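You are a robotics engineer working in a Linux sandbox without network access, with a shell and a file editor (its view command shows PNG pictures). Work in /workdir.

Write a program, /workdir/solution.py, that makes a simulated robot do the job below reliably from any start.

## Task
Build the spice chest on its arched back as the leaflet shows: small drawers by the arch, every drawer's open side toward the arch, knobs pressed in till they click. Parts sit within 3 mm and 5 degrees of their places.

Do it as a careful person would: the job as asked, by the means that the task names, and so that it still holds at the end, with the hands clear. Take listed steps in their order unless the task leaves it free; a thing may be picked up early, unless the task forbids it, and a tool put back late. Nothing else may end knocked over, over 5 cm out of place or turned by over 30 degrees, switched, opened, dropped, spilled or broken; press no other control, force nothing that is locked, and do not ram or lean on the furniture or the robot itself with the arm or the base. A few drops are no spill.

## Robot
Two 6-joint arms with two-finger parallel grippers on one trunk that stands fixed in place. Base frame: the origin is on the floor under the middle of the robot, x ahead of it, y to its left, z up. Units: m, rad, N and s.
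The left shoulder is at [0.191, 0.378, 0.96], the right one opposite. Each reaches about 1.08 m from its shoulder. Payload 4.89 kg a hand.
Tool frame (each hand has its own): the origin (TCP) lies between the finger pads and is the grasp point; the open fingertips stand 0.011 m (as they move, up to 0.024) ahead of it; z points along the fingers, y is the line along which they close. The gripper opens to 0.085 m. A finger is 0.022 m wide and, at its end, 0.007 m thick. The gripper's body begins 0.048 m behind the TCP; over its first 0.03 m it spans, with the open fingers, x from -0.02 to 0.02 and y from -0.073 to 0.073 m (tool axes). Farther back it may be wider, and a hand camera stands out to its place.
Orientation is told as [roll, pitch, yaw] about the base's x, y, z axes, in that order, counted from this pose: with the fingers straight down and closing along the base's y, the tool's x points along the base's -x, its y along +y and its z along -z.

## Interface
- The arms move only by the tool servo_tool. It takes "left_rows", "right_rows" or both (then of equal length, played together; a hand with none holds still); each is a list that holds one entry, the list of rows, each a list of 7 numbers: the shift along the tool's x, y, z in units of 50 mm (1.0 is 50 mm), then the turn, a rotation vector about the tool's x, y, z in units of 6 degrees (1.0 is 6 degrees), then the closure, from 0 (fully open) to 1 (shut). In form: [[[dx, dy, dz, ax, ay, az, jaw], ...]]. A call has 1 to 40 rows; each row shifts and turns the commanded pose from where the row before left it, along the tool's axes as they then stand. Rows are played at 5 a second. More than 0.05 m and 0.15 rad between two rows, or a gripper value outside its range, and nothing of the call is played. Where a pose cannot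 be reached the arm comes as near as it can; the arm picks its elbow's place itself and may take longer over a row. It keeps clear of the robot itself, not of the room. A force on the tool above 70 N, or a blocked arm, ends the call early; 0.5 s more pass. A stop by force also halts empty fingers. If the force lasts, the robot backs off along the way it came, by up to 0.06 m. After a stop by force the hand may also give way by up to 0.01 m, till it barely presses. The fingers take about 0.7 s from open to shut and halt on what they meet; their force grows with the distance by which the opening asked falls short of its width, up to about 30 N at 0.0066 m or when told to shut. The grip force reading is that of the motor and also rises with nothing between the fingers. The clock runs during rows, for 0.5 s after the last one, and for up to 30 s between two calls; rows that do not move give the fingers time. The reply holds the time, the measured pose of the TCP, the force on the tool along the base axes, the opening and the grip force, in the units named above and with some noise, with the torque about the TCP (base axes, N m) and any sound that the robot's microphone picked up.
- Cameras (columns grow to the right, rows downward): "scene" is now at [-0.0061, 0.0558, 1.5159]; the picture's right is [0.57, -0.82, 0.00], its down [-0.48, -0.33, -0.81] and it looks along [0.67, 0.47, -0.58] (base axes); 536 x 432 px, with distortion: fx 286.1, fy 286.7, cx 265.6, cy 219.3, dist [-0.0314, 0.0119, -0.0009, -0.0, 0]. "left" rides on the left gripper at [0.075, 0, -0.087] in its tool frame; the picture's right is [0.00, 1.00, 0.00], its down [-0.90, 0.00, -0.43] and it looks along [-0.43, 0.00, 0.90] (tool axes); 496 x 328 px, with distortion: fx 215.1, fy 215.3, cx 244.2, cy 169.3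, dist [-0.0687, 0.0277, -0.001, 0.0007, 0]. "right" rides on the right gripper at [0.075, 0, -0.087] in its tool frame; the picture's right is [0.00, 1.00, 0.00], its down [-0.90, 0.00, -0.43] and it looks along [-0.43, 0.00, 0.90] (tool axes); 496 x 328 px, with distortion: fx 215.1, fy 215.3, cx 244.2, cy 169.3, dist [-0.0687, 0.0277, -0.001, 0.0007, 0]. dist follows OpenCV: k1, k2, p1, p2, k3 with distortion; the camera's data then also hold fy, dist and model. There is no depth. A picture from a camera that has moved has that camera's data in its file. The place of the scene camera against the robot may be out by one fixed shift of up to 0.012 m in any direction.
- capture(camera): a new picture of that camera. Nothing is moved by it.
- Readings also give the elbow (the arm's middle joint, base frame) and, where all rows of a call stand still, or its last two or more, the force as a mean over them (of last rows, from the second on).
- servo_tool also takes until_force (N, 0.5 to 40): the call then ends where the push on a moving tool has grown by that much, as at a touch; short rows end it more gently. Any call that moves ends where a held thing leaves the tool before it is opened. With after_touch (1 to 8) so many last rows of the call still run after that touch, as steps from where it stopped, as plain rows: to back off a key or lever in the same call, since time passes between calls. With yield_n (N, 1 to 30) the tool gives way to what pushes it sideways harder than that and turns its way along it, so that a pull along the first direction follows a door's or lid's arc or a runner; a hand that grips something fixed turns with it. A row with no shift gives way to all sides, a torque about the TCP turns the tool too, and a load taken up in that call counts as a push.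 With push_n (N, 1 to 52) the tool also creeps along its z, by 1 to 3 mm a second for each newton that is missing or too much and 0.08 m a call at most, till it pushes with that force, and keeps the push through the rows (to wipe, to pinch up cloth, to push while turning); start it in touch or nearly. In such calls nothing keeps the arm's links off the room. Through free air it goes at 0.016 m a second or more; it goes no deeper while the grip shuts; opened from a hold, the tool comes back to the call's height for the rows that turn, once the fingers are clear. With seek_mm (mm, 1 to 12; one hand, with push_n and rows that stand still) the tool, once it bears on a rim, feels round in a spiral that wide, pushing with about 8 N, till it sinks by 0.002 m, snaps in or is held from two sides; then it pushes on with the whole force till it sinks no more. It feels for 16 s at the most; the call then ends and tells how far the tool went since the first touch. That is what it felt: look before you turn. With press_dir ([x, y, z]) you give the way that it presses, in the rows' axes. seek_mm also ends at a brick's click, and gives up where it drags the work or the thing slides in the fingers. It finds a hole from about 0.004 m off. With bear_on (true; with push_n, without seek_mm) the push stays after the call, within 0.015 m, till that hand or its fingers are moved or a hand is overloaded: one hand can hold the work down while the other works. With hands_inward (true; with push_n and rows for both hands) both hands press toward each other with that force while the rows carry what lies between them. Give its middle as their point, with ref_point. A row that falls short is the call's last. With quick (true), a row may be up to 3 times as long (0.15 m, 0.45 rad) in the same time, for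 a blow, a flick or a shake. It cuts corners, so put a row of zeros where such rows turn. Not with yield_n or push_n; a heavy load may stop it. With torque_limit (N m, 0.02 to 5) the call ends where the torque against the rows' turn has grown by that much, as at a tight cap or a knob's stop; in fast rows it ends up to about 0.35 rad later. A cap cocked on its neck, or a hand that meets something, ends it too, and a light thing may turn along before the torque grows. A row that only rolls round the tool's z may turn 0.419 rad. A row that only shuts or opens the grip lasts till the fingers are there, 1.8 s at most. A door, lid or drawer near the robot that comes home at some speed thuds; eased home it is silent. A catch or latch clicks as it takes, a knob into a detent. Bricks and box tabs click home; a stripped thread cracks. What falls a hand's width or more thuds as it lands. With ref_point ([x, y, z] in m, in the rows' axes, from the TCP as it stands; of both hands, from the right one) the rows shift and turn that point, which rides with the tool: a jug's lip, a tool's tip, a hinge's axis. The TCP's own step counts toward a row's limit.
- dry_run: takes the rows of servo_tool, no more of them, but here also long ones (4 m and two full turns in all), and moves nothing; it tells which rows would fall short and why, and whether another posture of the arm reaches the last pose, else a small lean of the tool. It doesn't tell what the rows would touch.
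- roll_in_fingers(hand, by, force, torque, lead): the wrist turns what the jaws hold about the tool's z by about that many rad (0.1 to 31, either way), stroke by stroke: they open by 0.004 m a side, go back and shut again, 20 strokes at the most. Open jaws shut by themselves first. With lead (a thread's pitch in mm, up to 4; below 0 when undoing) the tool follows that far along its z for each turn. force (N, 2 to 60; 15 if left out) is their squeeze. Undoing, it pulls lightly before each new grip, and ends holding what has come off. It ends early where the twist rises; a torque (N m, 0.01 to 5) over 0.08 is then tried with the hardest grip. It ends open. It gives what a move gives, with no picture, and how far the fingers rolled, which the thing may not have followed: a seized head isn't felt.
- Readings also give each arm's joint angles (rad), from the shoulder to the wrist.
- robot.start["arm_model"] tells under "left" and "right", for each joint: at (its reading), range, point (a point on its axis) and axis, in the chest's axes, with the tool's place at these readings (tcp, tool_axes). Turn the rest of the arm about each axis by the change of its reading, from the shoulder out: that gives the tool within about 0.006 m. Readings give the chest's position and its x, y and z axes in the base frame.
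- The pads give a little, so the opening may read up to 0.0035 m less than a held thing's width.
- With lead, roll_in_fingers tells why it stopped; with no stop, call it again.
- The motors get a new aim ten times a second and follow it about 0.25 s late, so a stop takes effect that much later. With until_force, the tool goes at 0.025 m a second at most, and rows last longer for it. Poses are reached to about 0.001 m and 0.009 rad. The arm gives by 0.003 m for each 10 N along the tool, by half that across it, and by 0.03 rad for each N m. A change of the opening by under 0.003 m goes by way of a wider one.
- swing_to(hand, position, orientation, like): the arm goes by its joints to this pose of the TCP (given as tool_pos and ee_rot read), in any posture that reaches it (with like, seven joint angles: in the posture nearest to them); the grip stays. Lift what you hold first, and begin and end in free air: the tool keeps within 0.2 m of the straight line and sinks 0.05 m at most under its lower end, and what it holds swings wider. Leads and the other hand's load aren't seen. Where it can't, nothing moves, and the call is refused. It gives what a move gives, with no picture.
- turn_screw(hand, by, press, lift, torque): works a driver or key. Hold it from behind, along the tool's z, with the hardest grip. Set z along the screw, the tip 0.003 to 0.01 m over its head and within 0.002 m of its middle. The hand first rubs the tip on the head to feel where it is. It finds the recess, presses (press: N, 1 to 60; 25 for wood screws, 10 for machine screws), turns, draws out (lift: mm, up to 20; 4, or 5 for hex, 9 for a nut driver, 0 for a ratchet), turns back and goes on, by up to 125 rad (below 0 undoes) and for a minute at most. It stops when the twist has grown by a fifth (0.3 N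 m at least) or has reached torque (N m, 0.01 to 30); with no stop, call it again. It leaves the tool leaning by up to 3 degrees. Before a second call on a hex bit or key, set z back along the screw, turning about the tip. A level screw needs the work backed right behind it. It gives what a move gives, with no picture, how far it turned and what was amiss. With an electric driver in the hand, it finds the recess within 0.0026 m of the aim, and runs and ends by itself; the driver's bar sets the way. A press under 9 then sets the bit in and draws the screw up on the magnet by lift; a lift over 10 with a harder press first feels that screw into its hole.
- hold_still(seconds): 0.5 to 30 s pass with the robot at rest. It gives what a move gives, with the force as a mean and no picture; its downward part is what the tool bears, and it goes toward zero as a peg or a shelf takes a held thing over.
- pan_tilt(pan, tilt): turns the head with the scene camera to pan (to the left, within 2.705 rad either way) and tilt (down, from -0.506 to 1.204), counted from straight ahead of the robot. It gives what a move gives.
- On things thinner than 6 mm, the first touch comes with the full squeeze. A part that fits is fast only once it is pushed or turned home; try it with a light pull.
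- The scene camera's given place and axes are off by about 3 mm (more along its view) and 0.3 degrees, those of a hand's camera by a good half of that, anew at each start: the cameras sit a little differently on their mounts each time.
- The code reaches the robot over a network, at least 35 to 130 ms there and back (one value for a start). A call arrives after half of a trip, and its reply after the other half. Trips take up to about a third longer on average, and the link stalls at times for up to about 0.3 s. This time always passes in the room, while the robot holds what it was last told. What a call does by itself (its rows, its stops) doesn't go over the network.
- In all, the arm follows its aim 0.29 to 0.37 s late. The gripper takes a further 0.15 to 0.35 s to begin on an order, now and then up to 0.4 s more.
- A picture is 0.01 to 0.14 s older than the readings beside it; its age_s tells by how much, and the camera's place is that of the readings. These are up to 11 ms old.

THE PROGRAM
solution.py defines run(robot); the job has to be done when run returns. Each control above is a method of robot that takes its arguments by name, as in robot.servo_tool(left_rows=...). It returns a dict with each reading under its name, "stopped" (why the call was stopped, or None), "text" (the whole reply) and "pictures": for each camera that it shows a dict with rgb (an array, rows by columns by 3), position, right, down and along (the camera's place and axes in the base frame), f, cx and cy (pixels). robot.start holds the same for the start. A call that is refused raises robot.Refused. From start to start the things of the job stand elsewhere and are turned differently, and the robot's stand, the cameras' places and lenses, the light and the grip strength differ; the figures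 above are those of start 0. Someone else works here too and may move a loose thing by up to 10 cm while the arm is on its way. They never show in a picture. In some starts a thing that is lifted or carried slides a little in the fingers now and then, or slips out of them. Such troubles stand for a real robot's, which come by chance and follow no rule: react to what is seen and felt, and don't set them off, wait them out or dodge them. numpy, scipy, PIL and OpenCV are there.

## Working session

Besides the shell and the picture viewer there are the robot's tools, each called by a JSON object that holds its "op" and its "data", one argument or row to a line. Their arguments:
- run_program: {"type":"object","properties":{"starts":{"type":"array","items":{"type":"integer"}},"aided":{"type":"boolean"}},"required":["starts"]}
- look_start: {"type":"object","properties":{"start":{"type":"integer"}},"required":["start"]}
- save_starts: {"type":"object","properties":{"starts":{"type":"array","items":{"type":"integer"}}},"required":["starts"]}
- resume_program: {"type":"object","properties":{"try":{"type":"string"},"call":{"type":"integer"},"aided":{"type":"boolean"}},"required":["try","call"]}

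Start 0 reads:
t: 0.0
left_tool_pos: [0.3508, 0.8889, 1.0562]
left_ee_rot: [0.0, 0.0, 0.0]
left_force: [0.9, 0.0, 1.0]
left_moment: [-0.02, 0.01, 0.08]
left_gripper_width: 0.085
left_finger_force: 0.2
left_joint angles: [-1.262, 0.122, 0.0, 1.663, 1.785, 1.571, -1.262]
left_elbow: [0.0813, 0.468, 1.3815]
right_tool_pos: [0.4715, 0.0504, 1.0715]
right_ee_rot: [0.0, 0.0, 0.0]
right_force: [1.2, 0.8, -0.6]
right_moment: [-0.02, 0.01, -0.01]
right_gripper_width: 0.0853
right_finger_force: 0.1
right_joint angles: [0.637, 0.291, 0.0, 1.415, 1.709, 1.571, 0.637]
right_elbow: [0.155, -0.3444, 1.3667]
chest position: [-0.0001, -0.0, 0.96]
chest axes: [[1.0, -0.0002, 0.0], [0.0002, 1.0, 0.0], [0.0, 0.0, 1.0]]
head pan, tilt: [0.609, 0.623]
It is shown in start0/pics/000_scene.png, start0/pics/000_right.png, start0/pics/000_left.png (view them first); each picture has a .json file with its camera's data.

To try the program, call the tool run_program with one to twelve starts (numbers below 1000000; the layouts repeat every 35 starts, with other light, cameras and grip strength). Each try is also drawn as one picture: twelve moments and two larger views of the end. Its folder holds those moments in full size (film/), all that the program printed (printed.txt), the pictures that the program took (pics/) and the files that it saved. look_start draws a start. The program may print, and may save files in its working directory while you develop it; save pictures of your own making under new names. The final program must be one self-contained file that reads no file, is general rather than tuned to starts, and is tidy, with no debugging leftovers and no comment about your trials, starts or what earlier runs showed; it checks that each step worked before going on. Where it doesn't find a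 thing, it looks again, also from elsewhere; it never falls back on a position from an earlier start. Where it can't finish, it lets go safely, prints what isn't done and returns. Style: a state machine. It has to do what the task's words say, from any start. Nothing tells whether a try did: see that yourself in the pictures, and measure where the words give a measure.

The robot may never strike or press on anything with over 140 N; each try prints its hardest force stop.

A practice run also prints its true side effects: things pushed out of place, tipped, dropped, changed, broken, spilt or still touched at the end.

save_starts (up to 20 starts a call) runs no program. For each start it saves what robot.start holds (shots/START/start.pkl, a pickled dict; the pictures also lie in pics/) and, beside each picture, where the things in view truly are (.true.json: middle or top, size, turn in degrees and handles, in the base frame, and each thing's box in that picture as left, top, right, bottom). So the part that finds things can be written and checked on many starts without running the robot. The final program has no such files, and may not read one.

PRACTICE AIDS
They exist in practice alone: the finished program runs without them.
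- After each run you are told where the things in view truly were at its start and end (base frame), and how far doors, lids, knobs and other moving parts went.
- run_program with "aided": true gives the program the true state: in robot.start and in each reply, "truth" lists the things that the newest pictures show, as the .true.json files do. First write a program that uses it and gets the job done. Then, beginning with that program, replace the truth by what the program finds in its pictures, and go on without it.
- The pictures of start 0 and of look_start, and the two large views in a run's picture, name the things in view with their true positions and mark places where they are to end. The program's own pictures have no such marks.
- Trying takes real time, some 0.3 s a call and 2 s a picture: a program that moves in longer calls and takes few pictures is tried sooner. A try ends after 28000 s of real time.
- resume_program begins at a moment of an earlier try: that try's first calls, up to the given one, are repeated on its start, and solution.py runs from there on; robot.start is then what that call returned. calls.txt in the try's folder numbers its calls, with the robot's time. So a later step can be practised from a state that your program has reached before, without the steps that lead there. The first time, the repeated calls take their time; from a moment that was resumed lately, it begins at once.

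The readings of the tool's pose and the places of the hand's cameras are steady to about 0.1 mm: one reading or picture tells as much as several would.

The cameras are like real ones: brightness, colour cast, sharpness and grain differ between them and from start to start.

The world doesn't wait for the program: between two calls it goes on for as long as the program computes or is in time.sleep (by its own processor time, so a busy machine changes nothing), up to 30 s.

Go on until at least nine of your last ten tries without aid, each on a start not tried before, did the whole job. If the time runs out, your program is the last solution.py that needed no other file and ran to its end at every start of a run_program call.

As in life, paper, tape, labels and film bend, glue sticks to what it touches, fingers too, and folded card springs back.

```bash
cd /workdir; ls -laR . | head -50; for f in start0/pics/*.json; do echo $f; cat $f; echo; done; nproc; free -g; python3 -V
```

```text
.:
total 16
drwxr-xr-x  4 agent agent 4096 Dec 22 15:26 .
drwxr-xr-x 22 root  root  4096 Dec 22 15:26 ..
drwxr-xr-x  2 agent agent 4096 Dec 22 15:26 pics
drwxr-xr-x  3 agent agent 4096 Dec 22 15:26 start0

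./pics:
total 8
drwxr-xr-x 2 agent agent 4096 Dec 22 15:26 .
drwxr-xr-x 4 agent agent 4096 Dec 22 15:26 ..

./start0:
total 12
drwxr-xr-x 3 agent agent 4096 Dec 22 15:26 .
drwxr-xr-x 4 agent agent 4096 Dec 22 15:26 ..
drwxr-xr-x 2 agent agent 4096 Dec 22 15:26 pics

./start0/pics:
total 780
drwxr-xr-x 2 agent agent   4096 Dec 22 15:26 .
drwxr-xr-x 3 agent agent   4096 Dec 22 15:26 ..
-rw-r--r-- 1 agent agent    269 Jan  1  1970 000_left.json
-rw-r--r-- 1 agent agent 239181 Jan  1  1970 000_left.png
-rw-r--r-- 1 agent agent    268 Jan  1  1970 000_right.json
-rw-r--r-- 1 agent agent 229651 Jan  1  1970 000_right.png
-rw-r--r-- 1 agent agent    274 Jan  1  1970 000_scene.json
-rw-r--r-- 1 agent agent 302114 Jan  1  1970 000_scene.png
start0/pics/000_left.json
{"position": [0.2757, 0.8889, 1.1433], "right": [-0.0006, 1.0, 0.001], "down": [0.903, 0.0001, 0.4297], "along": [0.4297, 0.0012, -0.903], "f": 215.1, "cx": 244.2, "cy": 169.3, "fy": 215.3, "dist": [-0.0687, 0.0277, -0.001, 0.0007, 0], "model": "radial", "age_s": 0.03}
start0/pics/000_right.json
{"position": [0.3963, 0.05, 1.1575], "right": [-0.0006, 1.0, 0.0009], "down": [0.903, 0.0001, 0.4297], "along": [0.4297, 0.001, -0.903], "f": 215.1, "cx": 244.2, "cy": 169.3, "fy": 215.3, "dist": [-0.0687, 0.0277, -0.001, 0.0007, 0], "model": "radial", "age_s": 0.042}
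start0/pics/000_scene.json
{"position": [-0.0061, 0.0558, 1.5159], "right": [0.5726, -0.8198, 0.0], "down": [-0.4779, -0.3338, -0.8125], "along": [0.6661, 0.4653, -0.583], "f": 286.1, "cx": 265.6, "cy": 219.3, "fy": 286.7, "dist": [-0.0314, 0.0119, -0.0009, -0.0, 0], "model": "radial", "age_s": 0.04}
2
               total        used        free      shared  buff/cache   available
Mem:               3           0           3           0           0           3
Swap:              0           0           0
Python 3.13.15
```

View /workdir/start0/pics/000_scene.png

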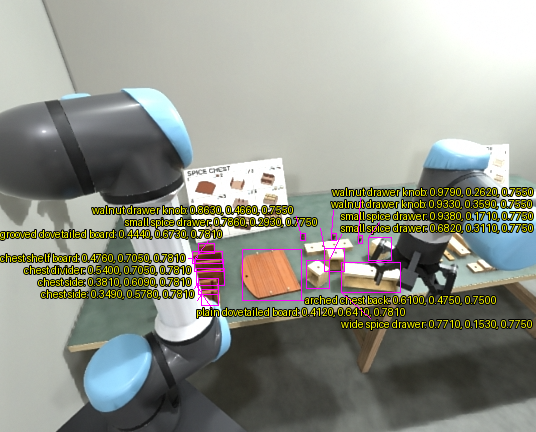

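View /workdir/start0/pics/000_right.png

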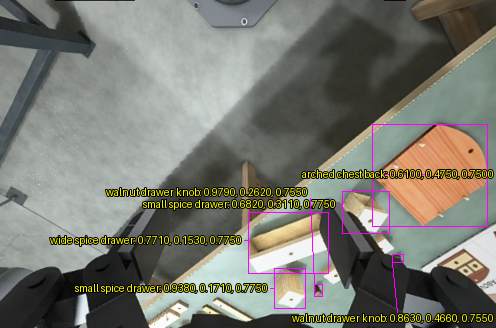

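View /workdir/start0/pics/000_left.png

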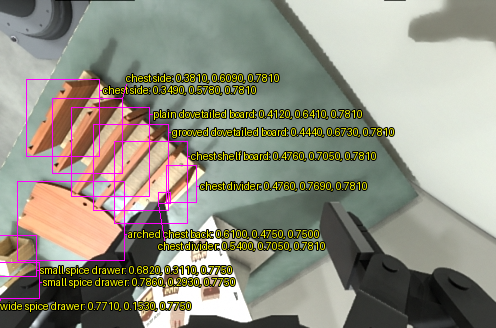

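{"op": "save_starts", "data": {
  "starts": [0,1,2,3,4,5,6,7,8,9,10,11,12,13,14,15,16,17,18,19]
}}

```text
shots/0: start.pkl, pics/000_scene.true.json, pics/000_right.true.json, pics/000_left.true.json
shots/1: start.pkl, pics/000_scene.true.json, pics/000_right.true.json, pics/000_left.true.json
shots/2: start.pkl, pics/000_scene.true.json, pics/000_right.true.json, pics/000_left.true.json
shots/3: start.pkl, pics/000_scene.true.json, pics/000_right.true.json, pics/000_left.true.json
shots/4: start.pkl, pics/000_scene.true.json, pics/000_right.true.json, pics/000_left.true.json
shots/5: start.pkl, pics/000_scene.true.json, pics/000_right.true.json, pics/000_left.true.json
shots/6: start.pkl, pics/000_scene.true.json, pics/000_right.true.json, pics/000_left.true.json
shots/7: start.pkl, pics/000_scene.true.json, pics/000_right.true.json, pics/000_left.true.json
shots/8: start.pkl, pics/000_scene.true.json, pics/000_right.true.json, pics/000_left.true.json
shots/9: start.pkl, pics/000_scene.true.json, pics/000_right.true.json, pics/000_left.true.json
shots/10: start.pkl, pics/000_scene.true.json, pics/000_right.true.json, pics/000_left.true.json
shots/11: start.pkl, pics/000_scene.true.json, pics/000_right.true.json, pics/000_left.true.json
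shots/12: start.pkl, pics/000_scene.true.json, pics/000_right.true.json, pics/000_left.true.json
shots/13: start.pkl, pics/000_scene.true.json, pics/000_right.true.json, pics/000_left.true.json
shots/14: start.pkl, pics/000_scene.true.json, pics/000_right.true.json, pics/000_left.true.json
shots/15: start.pkl, pics/000_scene.true.json, pics/000_right.true.json, pics/000_left.true.json
shots/16: start.pkl, pics/000_scene.true.json, pics/000_right.true.json, pics/000_left.true.json
shots/17: start.pkl, pics/000_scene.true.json, pics/000_right.true.json, pics/000_left.true.json
shots/18: start.pkl, pics/000_scene.true.json, pics/000_right.true.json, pics/000_left.true.json
shots/19: start.pkl, pics/000_scene.true.json, pics/000_right.true.json, pics/000_left.true.json
```

```bash
cd /workdir; ls shots/0 shots/0/pics; cat shots/0/pics/000_scene.true.json; echo; python3 -c "
import pickle
d=pickle.load(open('shots/0/start.pkl','rb'))
for k,v in d.items():
    if k=='pictures':
        for c,p in v.items(): print(c,{a:(b if a!='rgb' else b.shape) for a,b in p.items()})
    else: print(k,repr(v))
"; pip list 2>/dev/null; which gcc g++ cc
```

```text
shots/0:
pics
start.pkl

shots/0/pics:
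000_left.json
000_left.png
000_left.true.json
000_right.json
000_right.png
000_right.true.json
000_scene.json
000_scene.png
000_scene.true.json
{"time_s": 0.0, "things": [{"name": "arched chest back", "centre": [0.61, 0.475, 0.75], "size": [0.212, 0.186, 0.021], "yaw": 50.0, "tilt": 0, "foot_top_z": [0.74, 0.761], "box": [242, 249, 301, 300]}, {"name": "chest side", "centre": [0.349, 0.578, 0.781], "size": [0.012, 0.152, 0.07], "yaw": -135.0, "tilt": 0, "foot_top_z": [0.746, 0.816], "box": [201, 289, 218, 305]}, {"name": "chest side", "centre": [0.381, 0.609, 0.781], "size": [0.012, 0.152, 0.07], "yaw": -135.0, "tilt": 0, "foot_top_z": [0.746, 0.816], "box": [198, 278, 218, 294]}, {"name": "plain dovetailed board", "centre": [0.412, 0.641, 0.781], "size": [0.199, 0.012, 0.07], "yaw": -45.0, "tilt": 0, "foot_top_z": [0.746, 0.816], "box": [196, 268, 224, 285]}, {"name": "grooved dovetailed board", "centre": [0.444, 0.673, 0.781], "size": [0.199, 0.012, 0.07], "yaw": -45.0, "tilt": 0, "foot_top_z": [0.746, 0.816], "box": [194, 259, 223, 271]}, {"name": "chest shelf board", "centre": [0.476, 0.705, 0.781], "size": [0.195, 0.01, 0.07], "yaw": -45.0, "tilt": 0, "foot_top_z": [0.746, 0.816], "box": [192, 251, 222, 263]}, {"name": "chest divider", "centre": [0.476, 0.769, 0.781], "size": [0.008, 0.056, 0.07], "yaw": 45.0, "tilt": 0, "foot_top_z": [0.746, 0.816]}, {"name": "chest divider", "centre": [0.54, 0.705, 0.781], "size": [0.008, 0.056, 0.07], "yaw": 45.0, "tilt": 0, "foot_top_z": [0.746, 0.816], "box": [198, 243, 214, 253]}, {"name": "wide spice drawer", "centre": [0.771, 0.153, 0.775], "size": [0.186, 0.05, 0.07], "yaw": 116.0, "tilt": 0, "foot_top_z": [0.74, 0.81], "box": [341, 262, 400, 292]}, {"name": "small spice drawer", "centre": [0.682, 0.311, 0.775], "size": [0.056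, 0.05, 0.07], "yaw": 74.0, "tilt": 0, "foot_top_z": [0.74, 0.81], "box": [306, 260, 329, 288]}, {"name": "small spice drawer", "centre": [0.786, 0.293, 0.775], "size": [0.056, 0.05, 0.07], "yaw": 126.0, "tilt": 0, "foot_top_z": [0.74, 0.81], "box": [324, 248, 344, 271]}, {"name": "small spice drawer", "centre": [0.938, 0.171, 0.775], "size": [0.056, 0.05, 0.07], "yaw": -26.0, "tilt": 0, "foot_top_z": [0.74, 0.81], "box": [368, 237, 391, 260]}, {"name": "walnut drawer knob", "centre": [0.863, 0.466, 0.755], "size": [0.021, 0.021, 0.03], "yaw": -72.0, "tilt": 180, "foot_top_z": [0.74, 0.77], "box": [300, 233, 305, 240]}, {"name": "walnut drawer knob", "centre": [0.933, 0.359, 0.755], "size": [0.021, 0.021, 0.03], "yaw": 51.0, "tilt": 0, "foot_top_z": [0.74, 0.77], "box": [331, 233, 336, 240]}, {"name": "walnut drawer knob", "centre": [0.979, 0.262, 0.755], "size": [0.021, 0.021, 0.03], "yaw": -82.0, "tilt": 0, "foot_top_z": [0.74, 0.77], "box": [358, 235, 362, 243]}]}
stopped None
text 't: 0.0\nleft_tool_pos: [0.3508, 0.8889, 1.0562]\nleft_ee_rot: [0.0, 0.0, 0.0]\nleft_force: [0.9, 0.0, 1.0]\nleft_moment: [-0.02, 0.01, 0.08]\nleft_gripper_width: 0.085\nleft_finger_force: 0.2\nleft_joint angles: [-1.262, 0.122, 0.0, 1.663, 1.785, 1.571, -1.262]\nleft_elbow: [0.0813, 0.468, 1.3815]\nright_tool_pos: [0.4715, 0.0504, 1.0715]\nright_ee_rot: [0.0, 0.0, 0.0]\nright_force: [1.2, 0.8, -0.6]\nright_moment: [-0.02, 0.01, -0.01]\nright_gripper_width: 0.0853\nright_finger_force: 0.1\nright_joint angles: [0.637, 0.291, 0.0, 1.415, 1.709, 1.571, 0.637]\nright_elbow: [0.155, -0.3444, 1.3667]\nchest position: [-0.0001, -0.0, 0.96]\nchest axes: [[1.0, -0.0002, 0.0], [0.0002, 1.0, 0.0], [0.0, 0.0, 1.0]]\nhead pan, tilt: [0.609, 0.623]'
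t 0.0
left_tool_pos [0.3508, 0.8889, 1.0562]
left_ee_rot [0.0, 0.0, 0.0]
left_force [0.9, 0.0, 1.0]
left_moment [-0.02, 0.01, 0.08]
left_gripper_width 0.085
left_finger_force 0.2
left_joint angles [-1.262, 0.122, 0.0, 1.663, 1.785, 1.571, -1.262]
left_elbow [0.0813, 0.468, 1.3815]
right_tool_pos [0.4715, 0.0504, 1.0715]
right_ee_rot [0.0, 0.0, 0.0]
right_force [1.2, 0.8, -0.6]
right_moment [-0.02, 0.01, -0.01]
right_gripper_width 0.0853
right_finger_force 0.1
right_joint angles [0.637, 0.291, 0.0, 1.415, 1.709, 1.571, 0.637]
right_elbow [0.155, -0.3444, 1.3667]
chest position [-0.0001, -0.0, 0.96]
chest axes [[1.0, -0.0002, 0.0], [0.0002, 1.0, 0.0], [0.0, 0.0, 1.0]]
head pan, tilt [0.609, 0.623]
scene {'position': array([-0.0061,  0.0558,  1.5159]), 'right': array([ 0.5726, -0.8198,  0.    ]), 'down': array([-0.4779, -0.3338, -0.8125]), 'along': array([ 0.6661,  0.4653, -0.583 ]), 'f': 286.1, 'cx': 265.6, 'cy': 219.3, 'fy': 286.7, 'dist': array([-0.0314,  0.0119, -0.0009, -0.    ,  0.    ]), 'model': 'radial', 'age_s': 0.04, 'rgb': (432, 536, 3)}
right {'position': array([0.3963, 0.05  , 1.1575]), 'right': array([-6.e-04,  1.e+00,  9.e-04]), 'down': array([9.030e-01, 1.000e-04, 4.297e-01]), 'along': array([ 0.4297,  0.001 , -0.903 ]), 'f': 215.1, 'cx': 244.2, 'cy': 169.3, 'fy': 215.3, 'dist': array([-0.0687,  0.0277, -0.001 ,  0.0007,  0.    ]), 'model': 'radial', 'age_s': 0.042, 'rgb': (328, 496, 3)}
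left {'position': array([0.2757, 0.8889, 1.1433]), 'right': array([-6.e-04,  1.e+00,  1.e-03]), 'down': array([9.030e-01, 1.000e-04, 4.297e-01]), 'along': array([ 0.4297,  0.0012, -0.903 ]), 'f': 215.1, 'cx': 244.2, 'cy': 169.3, 'fy': 215.3, 'dist': array([-0.0687,  0.0277, -0.001 ,  0.0007,  0.    ]), 'model': 'radial', 'age_s': 0.03, 'rgb': (328, 496, 3)}
arm_model {'left': {'at': [-1.26117, 0.12287, 0.0, 1.66278, 1.78565, 1.5708, -1.26117], 'range': [[-2.96706, 2.96706], [-1.65806, 1.95477], [0.0, 0.0], [0.03491, 2.86234], [-1.15192, 4.76475], [-2.96706, 2.96706], [-3.05433, 3.05433]], 'point': [[0.06, 0.42, 0.0], [0.1914, 0.3779, 0.0], [0.1914, 0.3779, 0.0], [0.0825, 0.4675, 0.4218], [0.1993, 0.8322, 0.3382], [0.3202, 0.7935, 0.3382], [0.3507, 0.8888, 0.2382]], 'axis': [[0.0, 0.0, -1.0], [-0.9524, 0.3048, 0.0], [0.0, 0.0, 0.0], [-0.9524, 0.3048, 0.0], [0.9524, -0.3048, 0.0], [0.3048, 0.9524, 0.0], [-0.0001, 0.0001, 1.0]], 'slides': [False, False, False, False, False, False, False], 'tcp': [0.3507, 0.8887, 0.0962], 'tool_axes': [[-1.0, 0.0, -0.0001], [0.0, 1.0, -0.0001], [0.0001, -0.0001, -1.0]]}, 'right': {'at': [0.63617, 0.29182, 0.0, 1.41616, 1.70815, 1.5708, 0.63652], 'range': [[-2.96706, 2.96706], [-1.65806, 1.95477], [0.0, 0.0], [0.03491, 2.86234], [-1.15192, 4.76475], [-2.96706, 2.96706], [-3.05433, 3.05433]], 'point': [[0.06, -0.42, 0.0], [-0.022, -0.309, 0.0], [-0.022, -0.309, 0.0], [0.1542, -0.3417, 0.407], [0.4665, -0.111, 0.3534], [0.391, -0.0089, 0.3534], [0.4715, 0.0506, 0.2535]], 'axis': [[0.0, 0.0, 1.0], [-0.5942, 0.8043, 0.0], [0.0, 0.0, 0.0], [-0.5942, 0.8043, 0.0], [0.5942, -0.8043, 0.0], [-0.8043, -0.5942, -0.0001], [0.0001, 0.0001, -1.0]], 'slides': [False, False, False, False, False, False, False], 'tcp': [0.4715, 0.0506, 0.1114], 'tool_axes': [[-1.0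, 0.0002, -0.0001], [0.0002, 1.0, 0.0001], [0.0001, 0.0001, -1.0]]}}which: no gcc in (/usr/local/sbin:/usr/local/bin:/usr/sbin:/usr/bin:/sbin:/bin)
which: no g++ in (/usr/local/sbin:/usr/local/bin:/usr/sbin:/usr/bin:/sbin:/bin)
which: no cc in (/usr/local/sbin:/usr/local/bin:/usr/sbin:/usr/bin:/sbin:/bin)
```

View /workdir/shots/0/pics/000_scene.png

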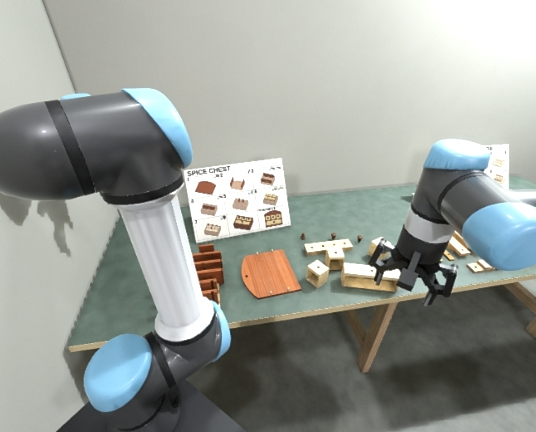

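```bash
cd /workdir; mkdir -p v; python3 -c "
import cv2, numpy as np
for k,rng in enumerate([range(0,6),range(6,12)]):
    ims=[cv2.imread(f'shots/{i}/pics/000_scene.png') for i in rng]
    ims=[cv2.resize(i,(536,432)) for i in ims]
    cv2.imwrite(f'v/scenes{k}.png',np.vstack([np.hstack(ims[:3]),np.hstack(ims[3:])]))
import scipy; print(cv2.__version__, np.__version__, scipy.__version__)
"
python3 -c "
import pickle, json
for i in range(20):
    d=pickle.load(open(f'shots/{i}/start.pkl','rb'))
    th={}
    for c in ['scene','left','right']:
        for t in json.load(open(f'shots/{i}/pics/000_{c}.true.json'))['things']:
            th[(t['name'],tuple(t['centre']))]=t
    print('---',i,d['left_tool_pos'],d['right_tool_pos'],d['head pan, tilt'],d['chest position'],[(p['rgb'].shape,p['f']) for p in d['pictures'].values()])
    if i<5:
      for k,t in sorted(th.items()): print('   ',t['name'],t['centre'],t['size'],t['yaw'],t['tilt'],{a:b for a,b in t.items() if a not in ('name','centre','size','yaw','tilt','box','foot_top_z')})
    else:
      for k,t in sorted(th.items()):
        if 'back' in t['name'] or 'shelf' in t['name'] or 'wide' in t['name']: print('   ',t['name'],t['centre'],t['size'],t['yaw'],t['tilt'])
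"
```

```text
4.12.0 2.3.5 1.16.1
--- 0 [0.3508, 0.8889, 1.0562] [0.4715, 0.0504, 1.0715] [0.609, 0.623] [-0.0001, -0.0, 0.96] [((432, 536, 3), 286.1), ((328, 496, 3), 215.1), ((328, 496, 3), 215.1)]
    arched chest back [0.61, 0.475, 0.75] [0.212, 0.186, 0.021] 50.0 0 {}
    chest divider [0.476, 0.769, 0.781] [0.008, 0.056, 0.07] 45.0 0 {}
    chest divider [0.54, 0.705, 0.781] [0.008, 0.056, 0.07] 45.0 0 {}
    chest shelf board [0.476, 0.705, 0.781] [0.195, 0.01, 0.07] -45.0 0 {}
    chest side [0.349, 0.578, 0.781] [0.012, 0.152, 0.07] -135.0 0 {}
    chest side [0.381, 0.609, 0.781] [0.012, 0.152, 0.07] -135.0 0 {}
    grooved dovetailed board [0.444, 0.673, 0.781] [0.199, 0.012, 0.07] -45.0 0 {}
    plain dovetailed board [0.412, 0.641, 0.781] [0.199, 0.012, 0.07] -45.0 0 {}
    small spice drawer [0.682, 0.311, 0.775] [0.056, 0.05, 0.07] 74.0 0 {}
    small spice drawer [0.786, 0.293, 0.775] [0.056, 0.05, 0.07] 126.0 0 {}
    small spice drawer [0.938, 0.171, 0.775] [0.056, 0.05, 0.07] -26.0 0 {}
    walnut drawer knob [0.863, 0.466, 0.755] [0.021, 0.021, 0.03] -72.0 180 {}
    walnut drawer knob [0.933, 0.359, 0.755] [0.021, 0.021, 0.03] 51.0 0 {}
    walnut drawer knob [0.979, 0.262, 0.755] [0.021, 0.021, 0.03] -82.0 0 {}
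    wide spice drawer [0.771, 0.153, 0.775] [0.186, 0.05, 0.07] 116.0 0 {}
--- 1 [0.6261, 0.1939, 1.0554] [0.6276, -0.2864, 1.0073] [-0.281, 0.747] [-0.0, -0.0002, 0.9599] [((432, 536, 3), 209.0), ((328, 496, 3), 215.1), ((328, 496, 3), 215.1)]
    arched chest back [0.89, -0.028, 0.75] [0.212, 0.186, 0.021] -93.0 0 {}
    chest divider [0.93, 0.167, 0.781] [0.008, 0.056, 0.07] 0.0 0 {}
    chest divider [0.93, 0.257, 0.781] [0.008, 0.056, 0.07] 0.0 0 {}
    chest shelf board [0.885, 0.212, 0.781] [0.195, 0.01, 0.07] -90.0 0 {}
    chest side [0.705, 0.212, 0.781] [0.012, 0.152, 0.07] -180.0 0 {}
    chest side [0.75, 0.212, 0.781] [0.012, 0.152, 0.07] -180.0 0 {}
    grooved dovetailed board [0.84, 0.212, 0.781] [0.199, 0.012, 0.07] -90.0 0 {}
    plain dovetailed board [0.795, 0.212, 0.781] [0.199, 0.012, 0.07] -90.0 0 {}
    small spice drawer [0.694, -0.13, 0.775] [0.056, 0.05, 0.07] -69.0 0 {}
    small spice drawer [0.698, -0.508, 0.775] [0.056, 0.05, 0.07] -95.0 0 {}
    small spice drawer [0.863, -0.188, 0.775] [0.056, 0.05, 0.07] -81.0 0 {}
    walnut drawer knob [0.859, -0.381, 0.755] [0.021, 0.021, 0.03] -34.0 0 {}
    walnut drawer knob [0.936, -0.426, 0.755] [0.021, 0.021, 0.03] -75.0 0 {}
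    walnut drawer knob [0.953, -0.273, 0.755] [0.021, 0.021, 0.03] -77.0 0 {}
    walnut drawer knob [0.991, -0.241, 0.755] [0.021, 0.021, 0.03] -110.0 0 {}
    wide spice drawer [0.697, -0.328, 0.775] [0.186, 0.05, 0.07] -98.0 0 {}
--- 2 [0.2936, 0.5187, 1.0414] [0.6698, -0.2777, 0.9929] [-0.065, 0.747] [-0.0001, 0.0, 0.96] [((432, 536, 3), 223.8), ((328, 496, 3), 215.1), ((328, 496, 3), 215.1)]
    arched chest back [0.892, -0.006, 0.75] [0.212, 0.186, 0.021] -76.0 0 {}
    chest divider [0.93, 0.217, 0.781] [0.008, 0.056, 0.07] 0.0 0 {}
    chest divider [0.93, 0.307, 0.781] [0.008, 0.056, 0.07] 0.0 0 {}
    chest shelf board [0.885, 0.262, 0.781] [0.195, 0.01, 0.07] -90.0 0 {}
    chest side [0.705, 0.262, 0.781] [0.012, 0.152, 0.07] -180.0 0 {}
    chest side [0.75, 0.262, 0.781] [0.012, 0.152, 0.07] -180.0 0 {}
    grooved dovetailed board [0.84, 0.262, 0.781] [0.199, 0.012, 0.07] -90.0 0 {}
    plain dovetailed board [0.795, 0.262, 0.781] [0.199, 0.012, 0.07] -90.0 0 {}
    small spice drawer [0.807, -0.186, 0.775] [0.056, 0.05, 0.07] -96.0 0 {}
    small spice drawer [0.823, -0.277, 0.775] [0.056, 0.05, 0.07] 120.0 0 {}
    small spice drawer [0.824, -0.389, 0.775] [0.056, 0.05, 0.07] -85.0 0 {}
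    walnut drawer knob [0.888, -0.4, 0.755] [0.021, 0.021, 0.03] -95.0 0 {}
    walnut drawer knob [0.907, -0.285, 0.767] [0.021, 0.021, 0.03] -90.0 0 {}
    walnut drawer knob [0.95, -0.211, 0.755] [0.021, 0.021, 0.03] -75.0 0 {}
    walnut drawer knob [0.952, -0.263, 0.755] [0.021, 0.021, 0.03] -123.0 0 {}
    wide spice drawer [0.707, -0.241, 0.775] [0.186, 0.05, 0.07] -103.0 0 {}
--- 3 [0.6318, 0.2537, 1.0107] [0.6215, -0.1616, 0.9792] [0.035, 0.757] [-0.0002, -0.0002, 0.9601] [((432, 536, 3), 241.7), ((328, 496, 3), 215.1), ((328, 496, 3), 215.1)]
    arched chest back [0.888, 0.063, 0.75] [0.212, 0.186, 0.021] -3.0 0 {}
    chest divider [0.93, 0.267, 0.781] [0.008, 0.056, 0.07] 0.0 0 {}
    chest divider [0.93, 0.357, 0.781] [0.008, 0.056, 0.07] 0.0 0 {}
    chest shelf board [0.885, 0.312, 0.781] [0.195, 0.01, 0.07] -90.0 0 {}
    chest side [0.705, 0.312, 0.781] [0.012, 0.152, 0.07] -180.0 0 {}
    chest side [0.75, 0.312, 0.781] [0.012, 0.152, 0.07] -180.0 0 {}
    grooved dovetailed board [0.84, 0.312, 0.781] [0.199, 0.012, 0.07] -90.0 0 {}
    plain dovetailed board [0.795, 0.312, 0.781] [0.199, 0.012, 0.07] -90.0 0 {}
    small spice drawer [0.703, 0.006, 0.775] [0.056, 0.05, 0.07] -81.0 0 {}
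    small spice drawer [0.802, -0.338, 0.775] [0.056, 0.05, 0.07] 152.0 0 {}
    small spice drawer [0.821, -0.192, 0.775] [0.056, 0.05, 0.07] 177.0 0 {}
    walnut drawer knob [0.865, -0.27, 0.755] [0.021, 0.021, 0.03] 96.0 0 {}
    walnut drawer knob [0.938, -0.348, 0.755] [0.021, 0.021, 0.03] -9.0 0 {}
    walnut drawer knob [0.965, -0.111, 0.755] [0.021, 0.021, 0.03] 159.0 0 {}
    walnut drawer knob [0.977, -0.16, 0.755] [0.021, 0.021, 0.03] -118.0 0 {}
    wide spice drawer [0.702, -0.193, 0.775] [0.186, 0.05, 0.07] -96.0 0 {}
--- 4 [0.5265, 0.1925, 1.0619] [0.6242, -0.3275, 1.0516] [-0.024, 0.592] [0.0001, -0.0, 0.96] [((432, 536, 3), 234.6), ((328, 496, 3), 215.1), ((328, 496, 3), 215.1)]
    arched chest back [0.891, -0.047, 0.75] [0.212, 0.186, 0.021] -90.0 0 {}
    chest divider [0.93, 0.167, 0.781] [0.008, 0.056, 0.07] 0.0 0 {}
    chest divider [0.93, 0.257, 0.781] [0.008, 0.056, 0.07] 0.0 0 {}
    chest shelf board [0.885, 0.212, 0.781] [0.195, 0.01, 0.07] -90.0 0 {}
    chest side [0.705, 0.212, 0.781] [0.012, 0.152, 0.07] -180.0 0 {}
    chest side [0.75, 0.212, 0.781] [0.012, 0.152, 0.07] -180.0 0 {}
    grooved dovetailed board [0.84, 0.212, 0.781] [0.199, 0.012, 0.07] -90.0 0 {}
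    plain dovetailed board [0.795, 0.212, 0.781] [0.199, 0.012, 0.07] -90.0 0 {}
    small spice drawer [0.732, -0.154, 0.775] [0.056, 0.05, 0.07] -66.0 0 {}
    small spice drawer [0.822, -0.435, 0.775] [0.056, 0.05, 0.07] 107.0 0 {}
    small spice drawer [0.839, -0.262, 0.775] [0.056, 0.05, 0.07] 80.0 0 {}
    walnut drawer knob [0.926, -0.31, 0.767] [0.021, 0.021, 0.03] -97.0 0 {}
    walnut drawer knob [0.96, -0.337, 0.755] [0.021, 0.021, 0.03] -121.0 0 {}
    walnut drawer knob [0.973, -0.192, 0.755] [0.021, 0.021, 0.03] -170.0 0 {}
    walnut drawer knob [0.988, -0.416, 0.755] [0.021, 0.021, 0.03] 93.0 0 {}
    wide spice drawer [0.711, -0.362, 0.775] [0.186, 0.05, 0.07] -69.0 0 {}
--- 5 [0.5369, 0.1611, 1.0071] [0.5369, -0.3066, 1.0306] [-0.152, 0.81] [-0.0, -0.0001, 0.9601] [((432, 536, 3), 240.4), ((328, 496, 3), 215.1), ((328, 496, 3), 215.1)]
    arched chest back [0.847, -0.048, 0.75] [0.212, 0.186, 0.021] -107.0 0
    chest shelf board [0.835, 0.212, 0.781] [0.195, 0.01, 0.07] -90.0 0
    wide spice drawer [0.652, -0.294, 0.775] [0.186, 0.05, 0.07] 85.0 0
--- 6 [0.5394, 0.1526, 0.9888] [0.5224, -0.3093, 1.051] [-0.077, 0.782] [0.0, -0.0, 0.96] [((432, 536, 3), 265.0), ((328, 496, 3), 215.1), ((328, 496, 3), 215.1)]
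    arched chest back [0.752, -0.041, 0.75] [0.212, 0.186, 0.021] -103.0 0
    chest shelf board [0.835, 0.212, 0.781] [0.195, 0.01, 0.07] -90.0 0
    wide spice drawer [0.655, -0.287, 0.775] [0.186, 0.05, 0.07] -98.0 0
--- 7 [0.5257, 0.1946, 1.0516] [0.5175, -0.2148, 1.0491] [-0.127, 0.817] [-0.0, -0.0002, 0.9598] [((432, 536, 3), 274.2), ((328, 496, 3), 215.1), ((328, 496, 3), 215.1)]
    arched chest back [0.828, -0.03, 0.75] [0.212, 0.186, 0.021] -179.0 0
    chest shelf board [0.835, 0.212, 0.781] [0.195, 0.01, 0.07] -90.0 0
    wide spice drawer [0.658, -0.28, 0.775] [0.186, 0.05, 0.07] 72.0 0
--- 8 [0.6046, 0.2421, 1.0527] [0.6618, -0.2209, 1.0249] [0.112, 0.75] [-0.0001, -0.0001, 0.9601] [((432, 536, 3), 281.8), ((328, 496, 3), 215.1), ((328, 496, 3), 215.1)]
    arched chest back [0.828, 0.04, 0.75] [0.212, 0.186, 0.021] -99.0 0
    chest shelf board [0.885, 0.312, 0.781] [0.195, 0.01, 0.07] -90.0 0
    wide spice drawer [0.698, -0.242, 0.775] [0.186, 0.05, 0.07] -87.0 0
--- 9 [0.644, 0.1815, 1.0159] [0.7198, -0.3131, 0.9919] [-0.119, 0.775] [0.0, -0.0, 0.96] [((432, 536, 3), 278.7), ((328, 496, 3), 215.1), ((328, 496, 3), 215.1)]
    arched chest back [0.832, -0.044, 0.75] [0.212, 0.186, 0.021] -104.0 0
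    chest shelf board [0.835, 0.212, 0.781] [0.195, 0.01, 0.07] -90.0 0
    wide spice drawer [0.662, -0.259, 0.775] [0.186, 0.05, 0.07] -88.0 0
--- 10 [0.5535, 0.251, 1.0322] [0.6417, -0.2378, 1.0096] [0.054, 0.761] [0.0001, -0.0002, 0.96] [((432, 536, 3), 210.2), ((328, 496, 3), 215.1), ((328, 496, 3), 215.1)]
    arched chest back [0.813, 0.072, 0.75] [0.212, 0.186, 0.021] -82.0 0
    chest shelf board [0.885, 0.312, 0.781] [0.195, 0.01, 0.07] -90.0 0
    wide spice drawer [0.697, -0.217, 0.775] [0.186, 0.05, 0.07] -90.0 0
--- 11 [0.6348, 0.2739, 0.9795] [0.6799, -0.3, 1.0271] [0.014, 0.798] [-0.0001, -0.0, 0.9599] [((432, 536, 3), 275.7), ((328, 496, 3), 215.1), ((328, 496, 3), 215.1)]
    arched chest back [0.83, 0.011, 0.75] [0.212, 0.186, 0.021] -72.0 0
    chest shelf board [0.835, 0.262, 0.781] [0.195, 0.01, 0.07] -90.0 0
    wide spice drawer [0.646, -0.266, 0.775] [0.186, 0.05, 0.07] -95.0 0
--- 12 [0.6022, 0.3231, 1.06] [0.5242, -0.1973, 1.0656] [-0.007, 0.599] [-0.0001, 0.0, 0.9599] [((432, 536, 3), 246.9), ((328, 496, 3), 215.1), ((328, 496, 3), 215.1)]
    arched chest back [0.78, 0.116, 0.75] [0.212, 0.186, 0.021] 179.0 0
    chest shelf board [0.835, 0.362, 0.781] [0.195, 0.01, 0.07] -90.0 0
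    wide spice drawer [0.66, -0.209, 0.775] [0.186, 0.05, 0.07] -80.0 0
--- 13 [0.6577, 0.2158, 0.9908] [0.6317, -0.1972, 0.9936] [-0.023, 0.782] [-0.0, -0.0001, 0.9601] [((432, 536, 3), 239.2), ((328, 496, 3), 215.1), ((328, 496, 3), 215.1)]
    arched chest back [0.827, 0.027, 0.75] [0.212, 0.186, 0.021] -84.0 0
    chest shelf board [0.835, 0.262, 0.781] [0.195, 0.01, 0.07] -90.0 0
    wide spice drawer [0.66, -0.3, 0.775] [0.186, 0.05, 0.07] -96.0 0
--- 14 [0.6241, 0.2941, 1.0795] [0.6037, -0.1919, 1.0669] [0.002, 0.81] [-0.0001, -0.0, 0.9599] [((432, 536, 3), 213.9), ((328, 496, 3), 215.1), ((328, 496, 3), 215.1)]
    arched chest back [0.787, 0.048, 0.75] [0.212, 0.186, 0.021] 179.0 0
    chest shelf board [0.835, 0.262, 0.781] [0.195, 0.01, 0.07] -90.0 0
    wide spice drawer [0.652, -0.319, 0.775] [0.186, 0.05, 0.07] -104.0 0
--- 15 [0.5307, 0.2736, 1.0203] [0.582, -0.2011, 1.0816] [-0.023, 0.778] [-0.0001, -0.0, 0.9601] [((432, 536, 3), 207.3), ((328, 496, 3), 215.1), ((328, 496, 3), 215.1)]
    arched chest back [0.802, 0.062, 0.75] [0.212, 0.186, 0.021] -78.0 0
    chest shelf board [0.835, 0.312, 0.781] [0.195, 0.01, 0.07] -90.0 0
    wide spice drawer [0.685, -0.239, 0.775] [0.186, 0.05, 0.07] -93.0 0
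--- 16 [0.6475, 0.2274, 1.0116] [0.3814, -0.6182, 1.0242] [-0.009, 0.766] [-0.0001, 0.0, 0.96] [((432, 536, 3), 210.9), ((328, 496, 3), 215.1), ((328, 496, 3), 215.1)]
    arched chest back [0.799, 0.009, 0.75] [0.212, 0.186, 0.021] -78.0 0
    chest shelf board [0.835, 0.262, 0.781] [0.195, 0.01, 0.07] -90.0 0
    wide spice drawer [0.656, -0.288, 0.775] [0.186, 0.05, 0.07] -103.0 0
--- 17 [0.6679, 0.3258, 1.0096] [0.6468, -0.2621, 1.031] [-0.007, 0.771] [-0.0003, -0.0, 0.96] [((432, 536, 3), 214.2), ((328, 496, 3), 215.1), ((328, 496, 3), 215.1)]
    arched chest back [0.834, 0.003, 0.75] [0.212, 0.186, 0.021] 13.0 0
    chest shelf board [0.885, 0.262, 0.781] [0.195, 0.01, 0.07] -90.0 0
    wide spice drawer [0.713, -0.277, 0.775] [0.186, 0.05, 0.07] 75.0 0
--- 18 [0.5942, 0.354, 1.0163] [0.5189, -0.2123, 1.0184] [0.075, 0.78] [-0.0002, -0.0001, 0.9601] [((432, 536, 3), 253.5), ((328, 496, 3), 215.1), ((328, 496, 3), 215.1)]
    arched chest back [0.808, 0.07, 0.75] [0.212, 0.186, 0.021] 3.0 0
    chest shelf board [0.835, 0.362, 0.781] [0.195, 0.01, 0.07] -90.0 0
    wide spice drawer [0.654, -0.168, 0.775] [0.186, 0.05, 0.07] -93.0 0
--- 19 [0.6938, 0.4074, 0.9859] [0.5982, -0.26, 1.0051] [0.03, 0.763] [-0.0001, 0.0002, 0.9601] [((432, 536, 3), 268.8), ((328, 496, 3), 215.1), ((328, 496, 3), 215.1)]
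    arched chest back [0.861, 0.063, 0.75] [0.212, 0.186, 0.021] 4.0 0
    chest shelf board [0.885, 0.312, 0.781] [0.195, 0.01, 0.07] -90.0 0
    wide spice drawer [0.694, -0.114, 0.775] [0.186, 0.05, 0.07] -84.0 0
```

View /workdir/v/scenes0.png

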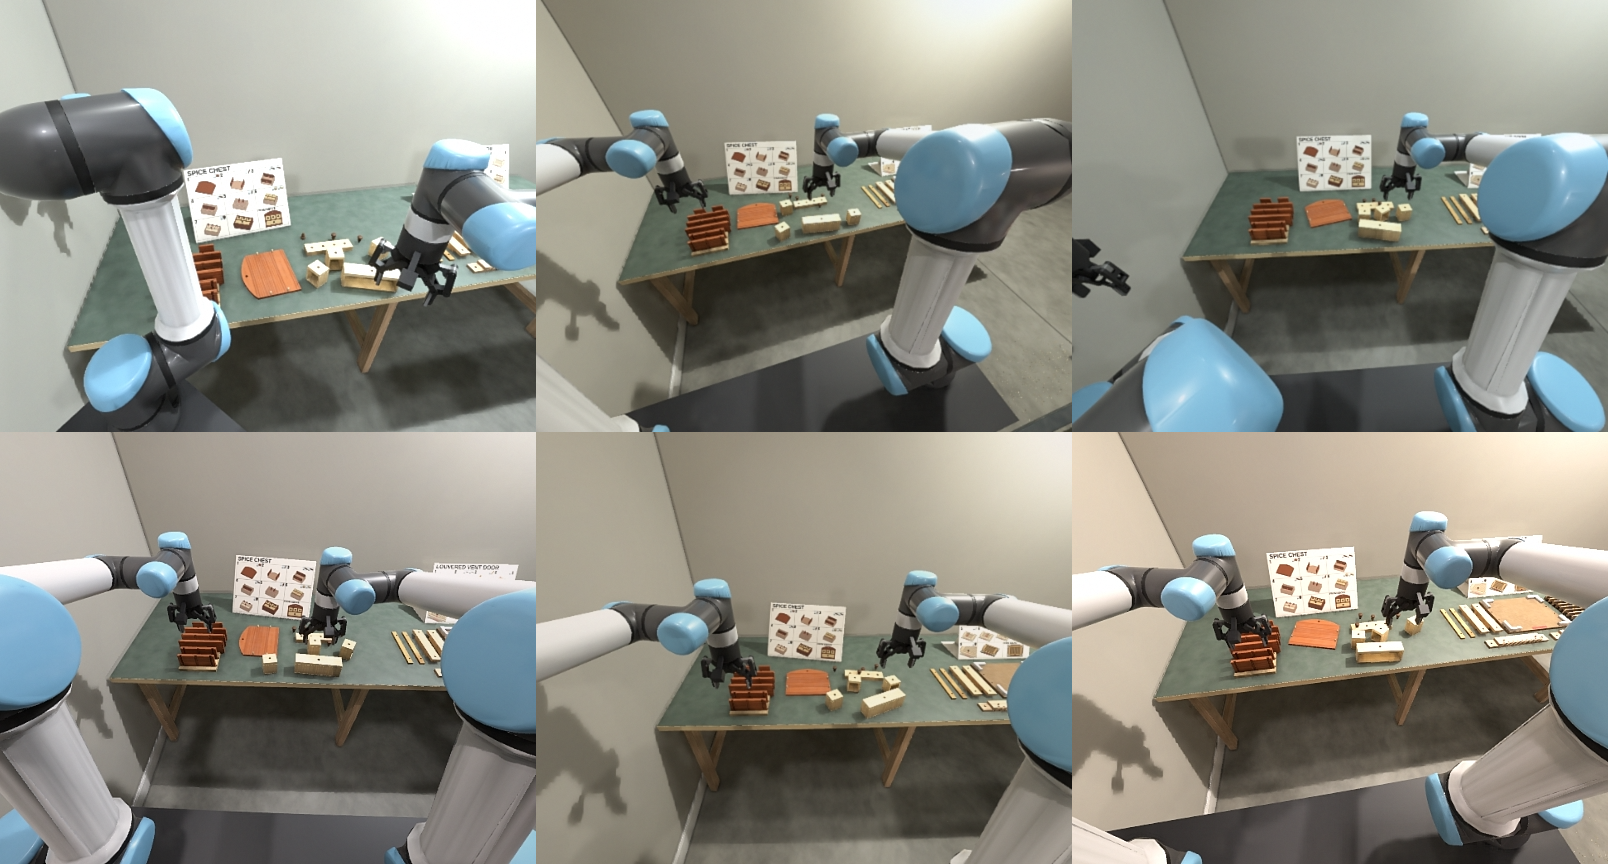

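{"op": "save_starts", "data": {
  "starts": [20,21,22,23,24,25,26,27,28,29,30,31,32,33,34,35,36]
}}

```text
shots/20: start.pkl, pics/000_scene.true.json, pics/000_right.true.json, pics/000_left.true.json
shots/21: start.pkl, pics/000_scene.true.json, pics/000_right.true.json, pics/000_left.true.json
shots/22: start.pkl, pics/000_scene.true.json, pics/000_right.true.json, pics/000_left.true.json
shots/23: start.pkl, pics/000_scene.true.json, pics/000_right.true.json, pics/000_left.true.json
shots/24: start.pkl, pics/000_scene.true.json, pics/000_right.true.json, pics/000_left.true.json
shots/25: start.pkl, pics/000_scene.true.json, pics/000_right.true.json, pics/000_left.true.json
shots/26: start.pkl, pics/000_scene.true.json, pics/000_right.true.json, pics/000_left.true.json
shots/27: start.pkl, pics/000_scene.true.json, pics/000_right.true.json, pics/000_left.true.json
shots/28: start.pkl, pics/000_scene.true.json, pics/000_right.true.json, pics/000_left.true.json
shots/29: start.pkl, pics/000_scene.true.json, pics/000_right.true.json, pics/000_left.true.json
shots/30: start.pkl, pics/000_scene.true.json, pics/000_right.true.json, pics/000_left.true.json
shots/31: start.pkl, pics/000_scene.true.json, pics/000_right.true.json, pics/000_left.true.json
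shots/32: start.pkl, pics/000_scene.true.json, pics/000_right.true.json, pics/000_left.true.json
shots/33: start.pkl, pics/000_scene.true.json, pics/000_right.true.json, pics/000_left.true.json
shots/34: start.pkl, pics/000_scene.true.json, pics/000_right.true.json, pics/000_left.true.json
shots/35: start.pkl, pics/000_scene.true.json, pics/000_right.true.json, pics/000_left.true.json
shots/36: start.pkl, pics/000_scene.true.json, pics/000_right.true.json, pics/000_left.true.json
```

{"op": "look_start", "data": {
  "start": 3
}}

```text
t: 0.0
left_tool_pos: [0.6318, 0.2537, 1.0107]
left_ee_rot: [0.0, 0.0, 0.0]
left_force: [-0.3, -0.5, -0.4]
left_moment: [0.01, -0.02, 0.01]
left_gripper_width: 0.0852
left_finger_force: 0.1
left_joint angles: [0.056, 0.253, 0.0, 1.625, 1.878, 1.571, 0.056]
left_elbow: [0.166, 0.4075, 1.3706]
right_tool_pos: [0.6215, -0.1616, 0.9792]
right_ee_rot: [0.0, 0.0, 0.0]
right_force: [-0.4, 0.1, 0.0]
right_moment: [0.0, 0.01, -0.01]
right_gripper_width: 0.085
right_finger_force: 0.0
right_joint angles: [0.213, 0.33, 0.0, 1.609, 1.939, 1.571, 0.213]
right_elbow: [0.1917, -0.3845, 1.3611]
chest position: [-0.0002, -0.0002, 0.9601]
chest axes: [[1.0, 0.0, 0.0], [0.0, 1.0, 0.0], [0.0, 0.0, 1.0]]
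head pan, tilt: [0.035, 0.757]
pictures: runs/003_start3/pics/000_scene.png, runs/003_start3/pics/000_right.png, runs/003_start3/pics/000_left.png
```

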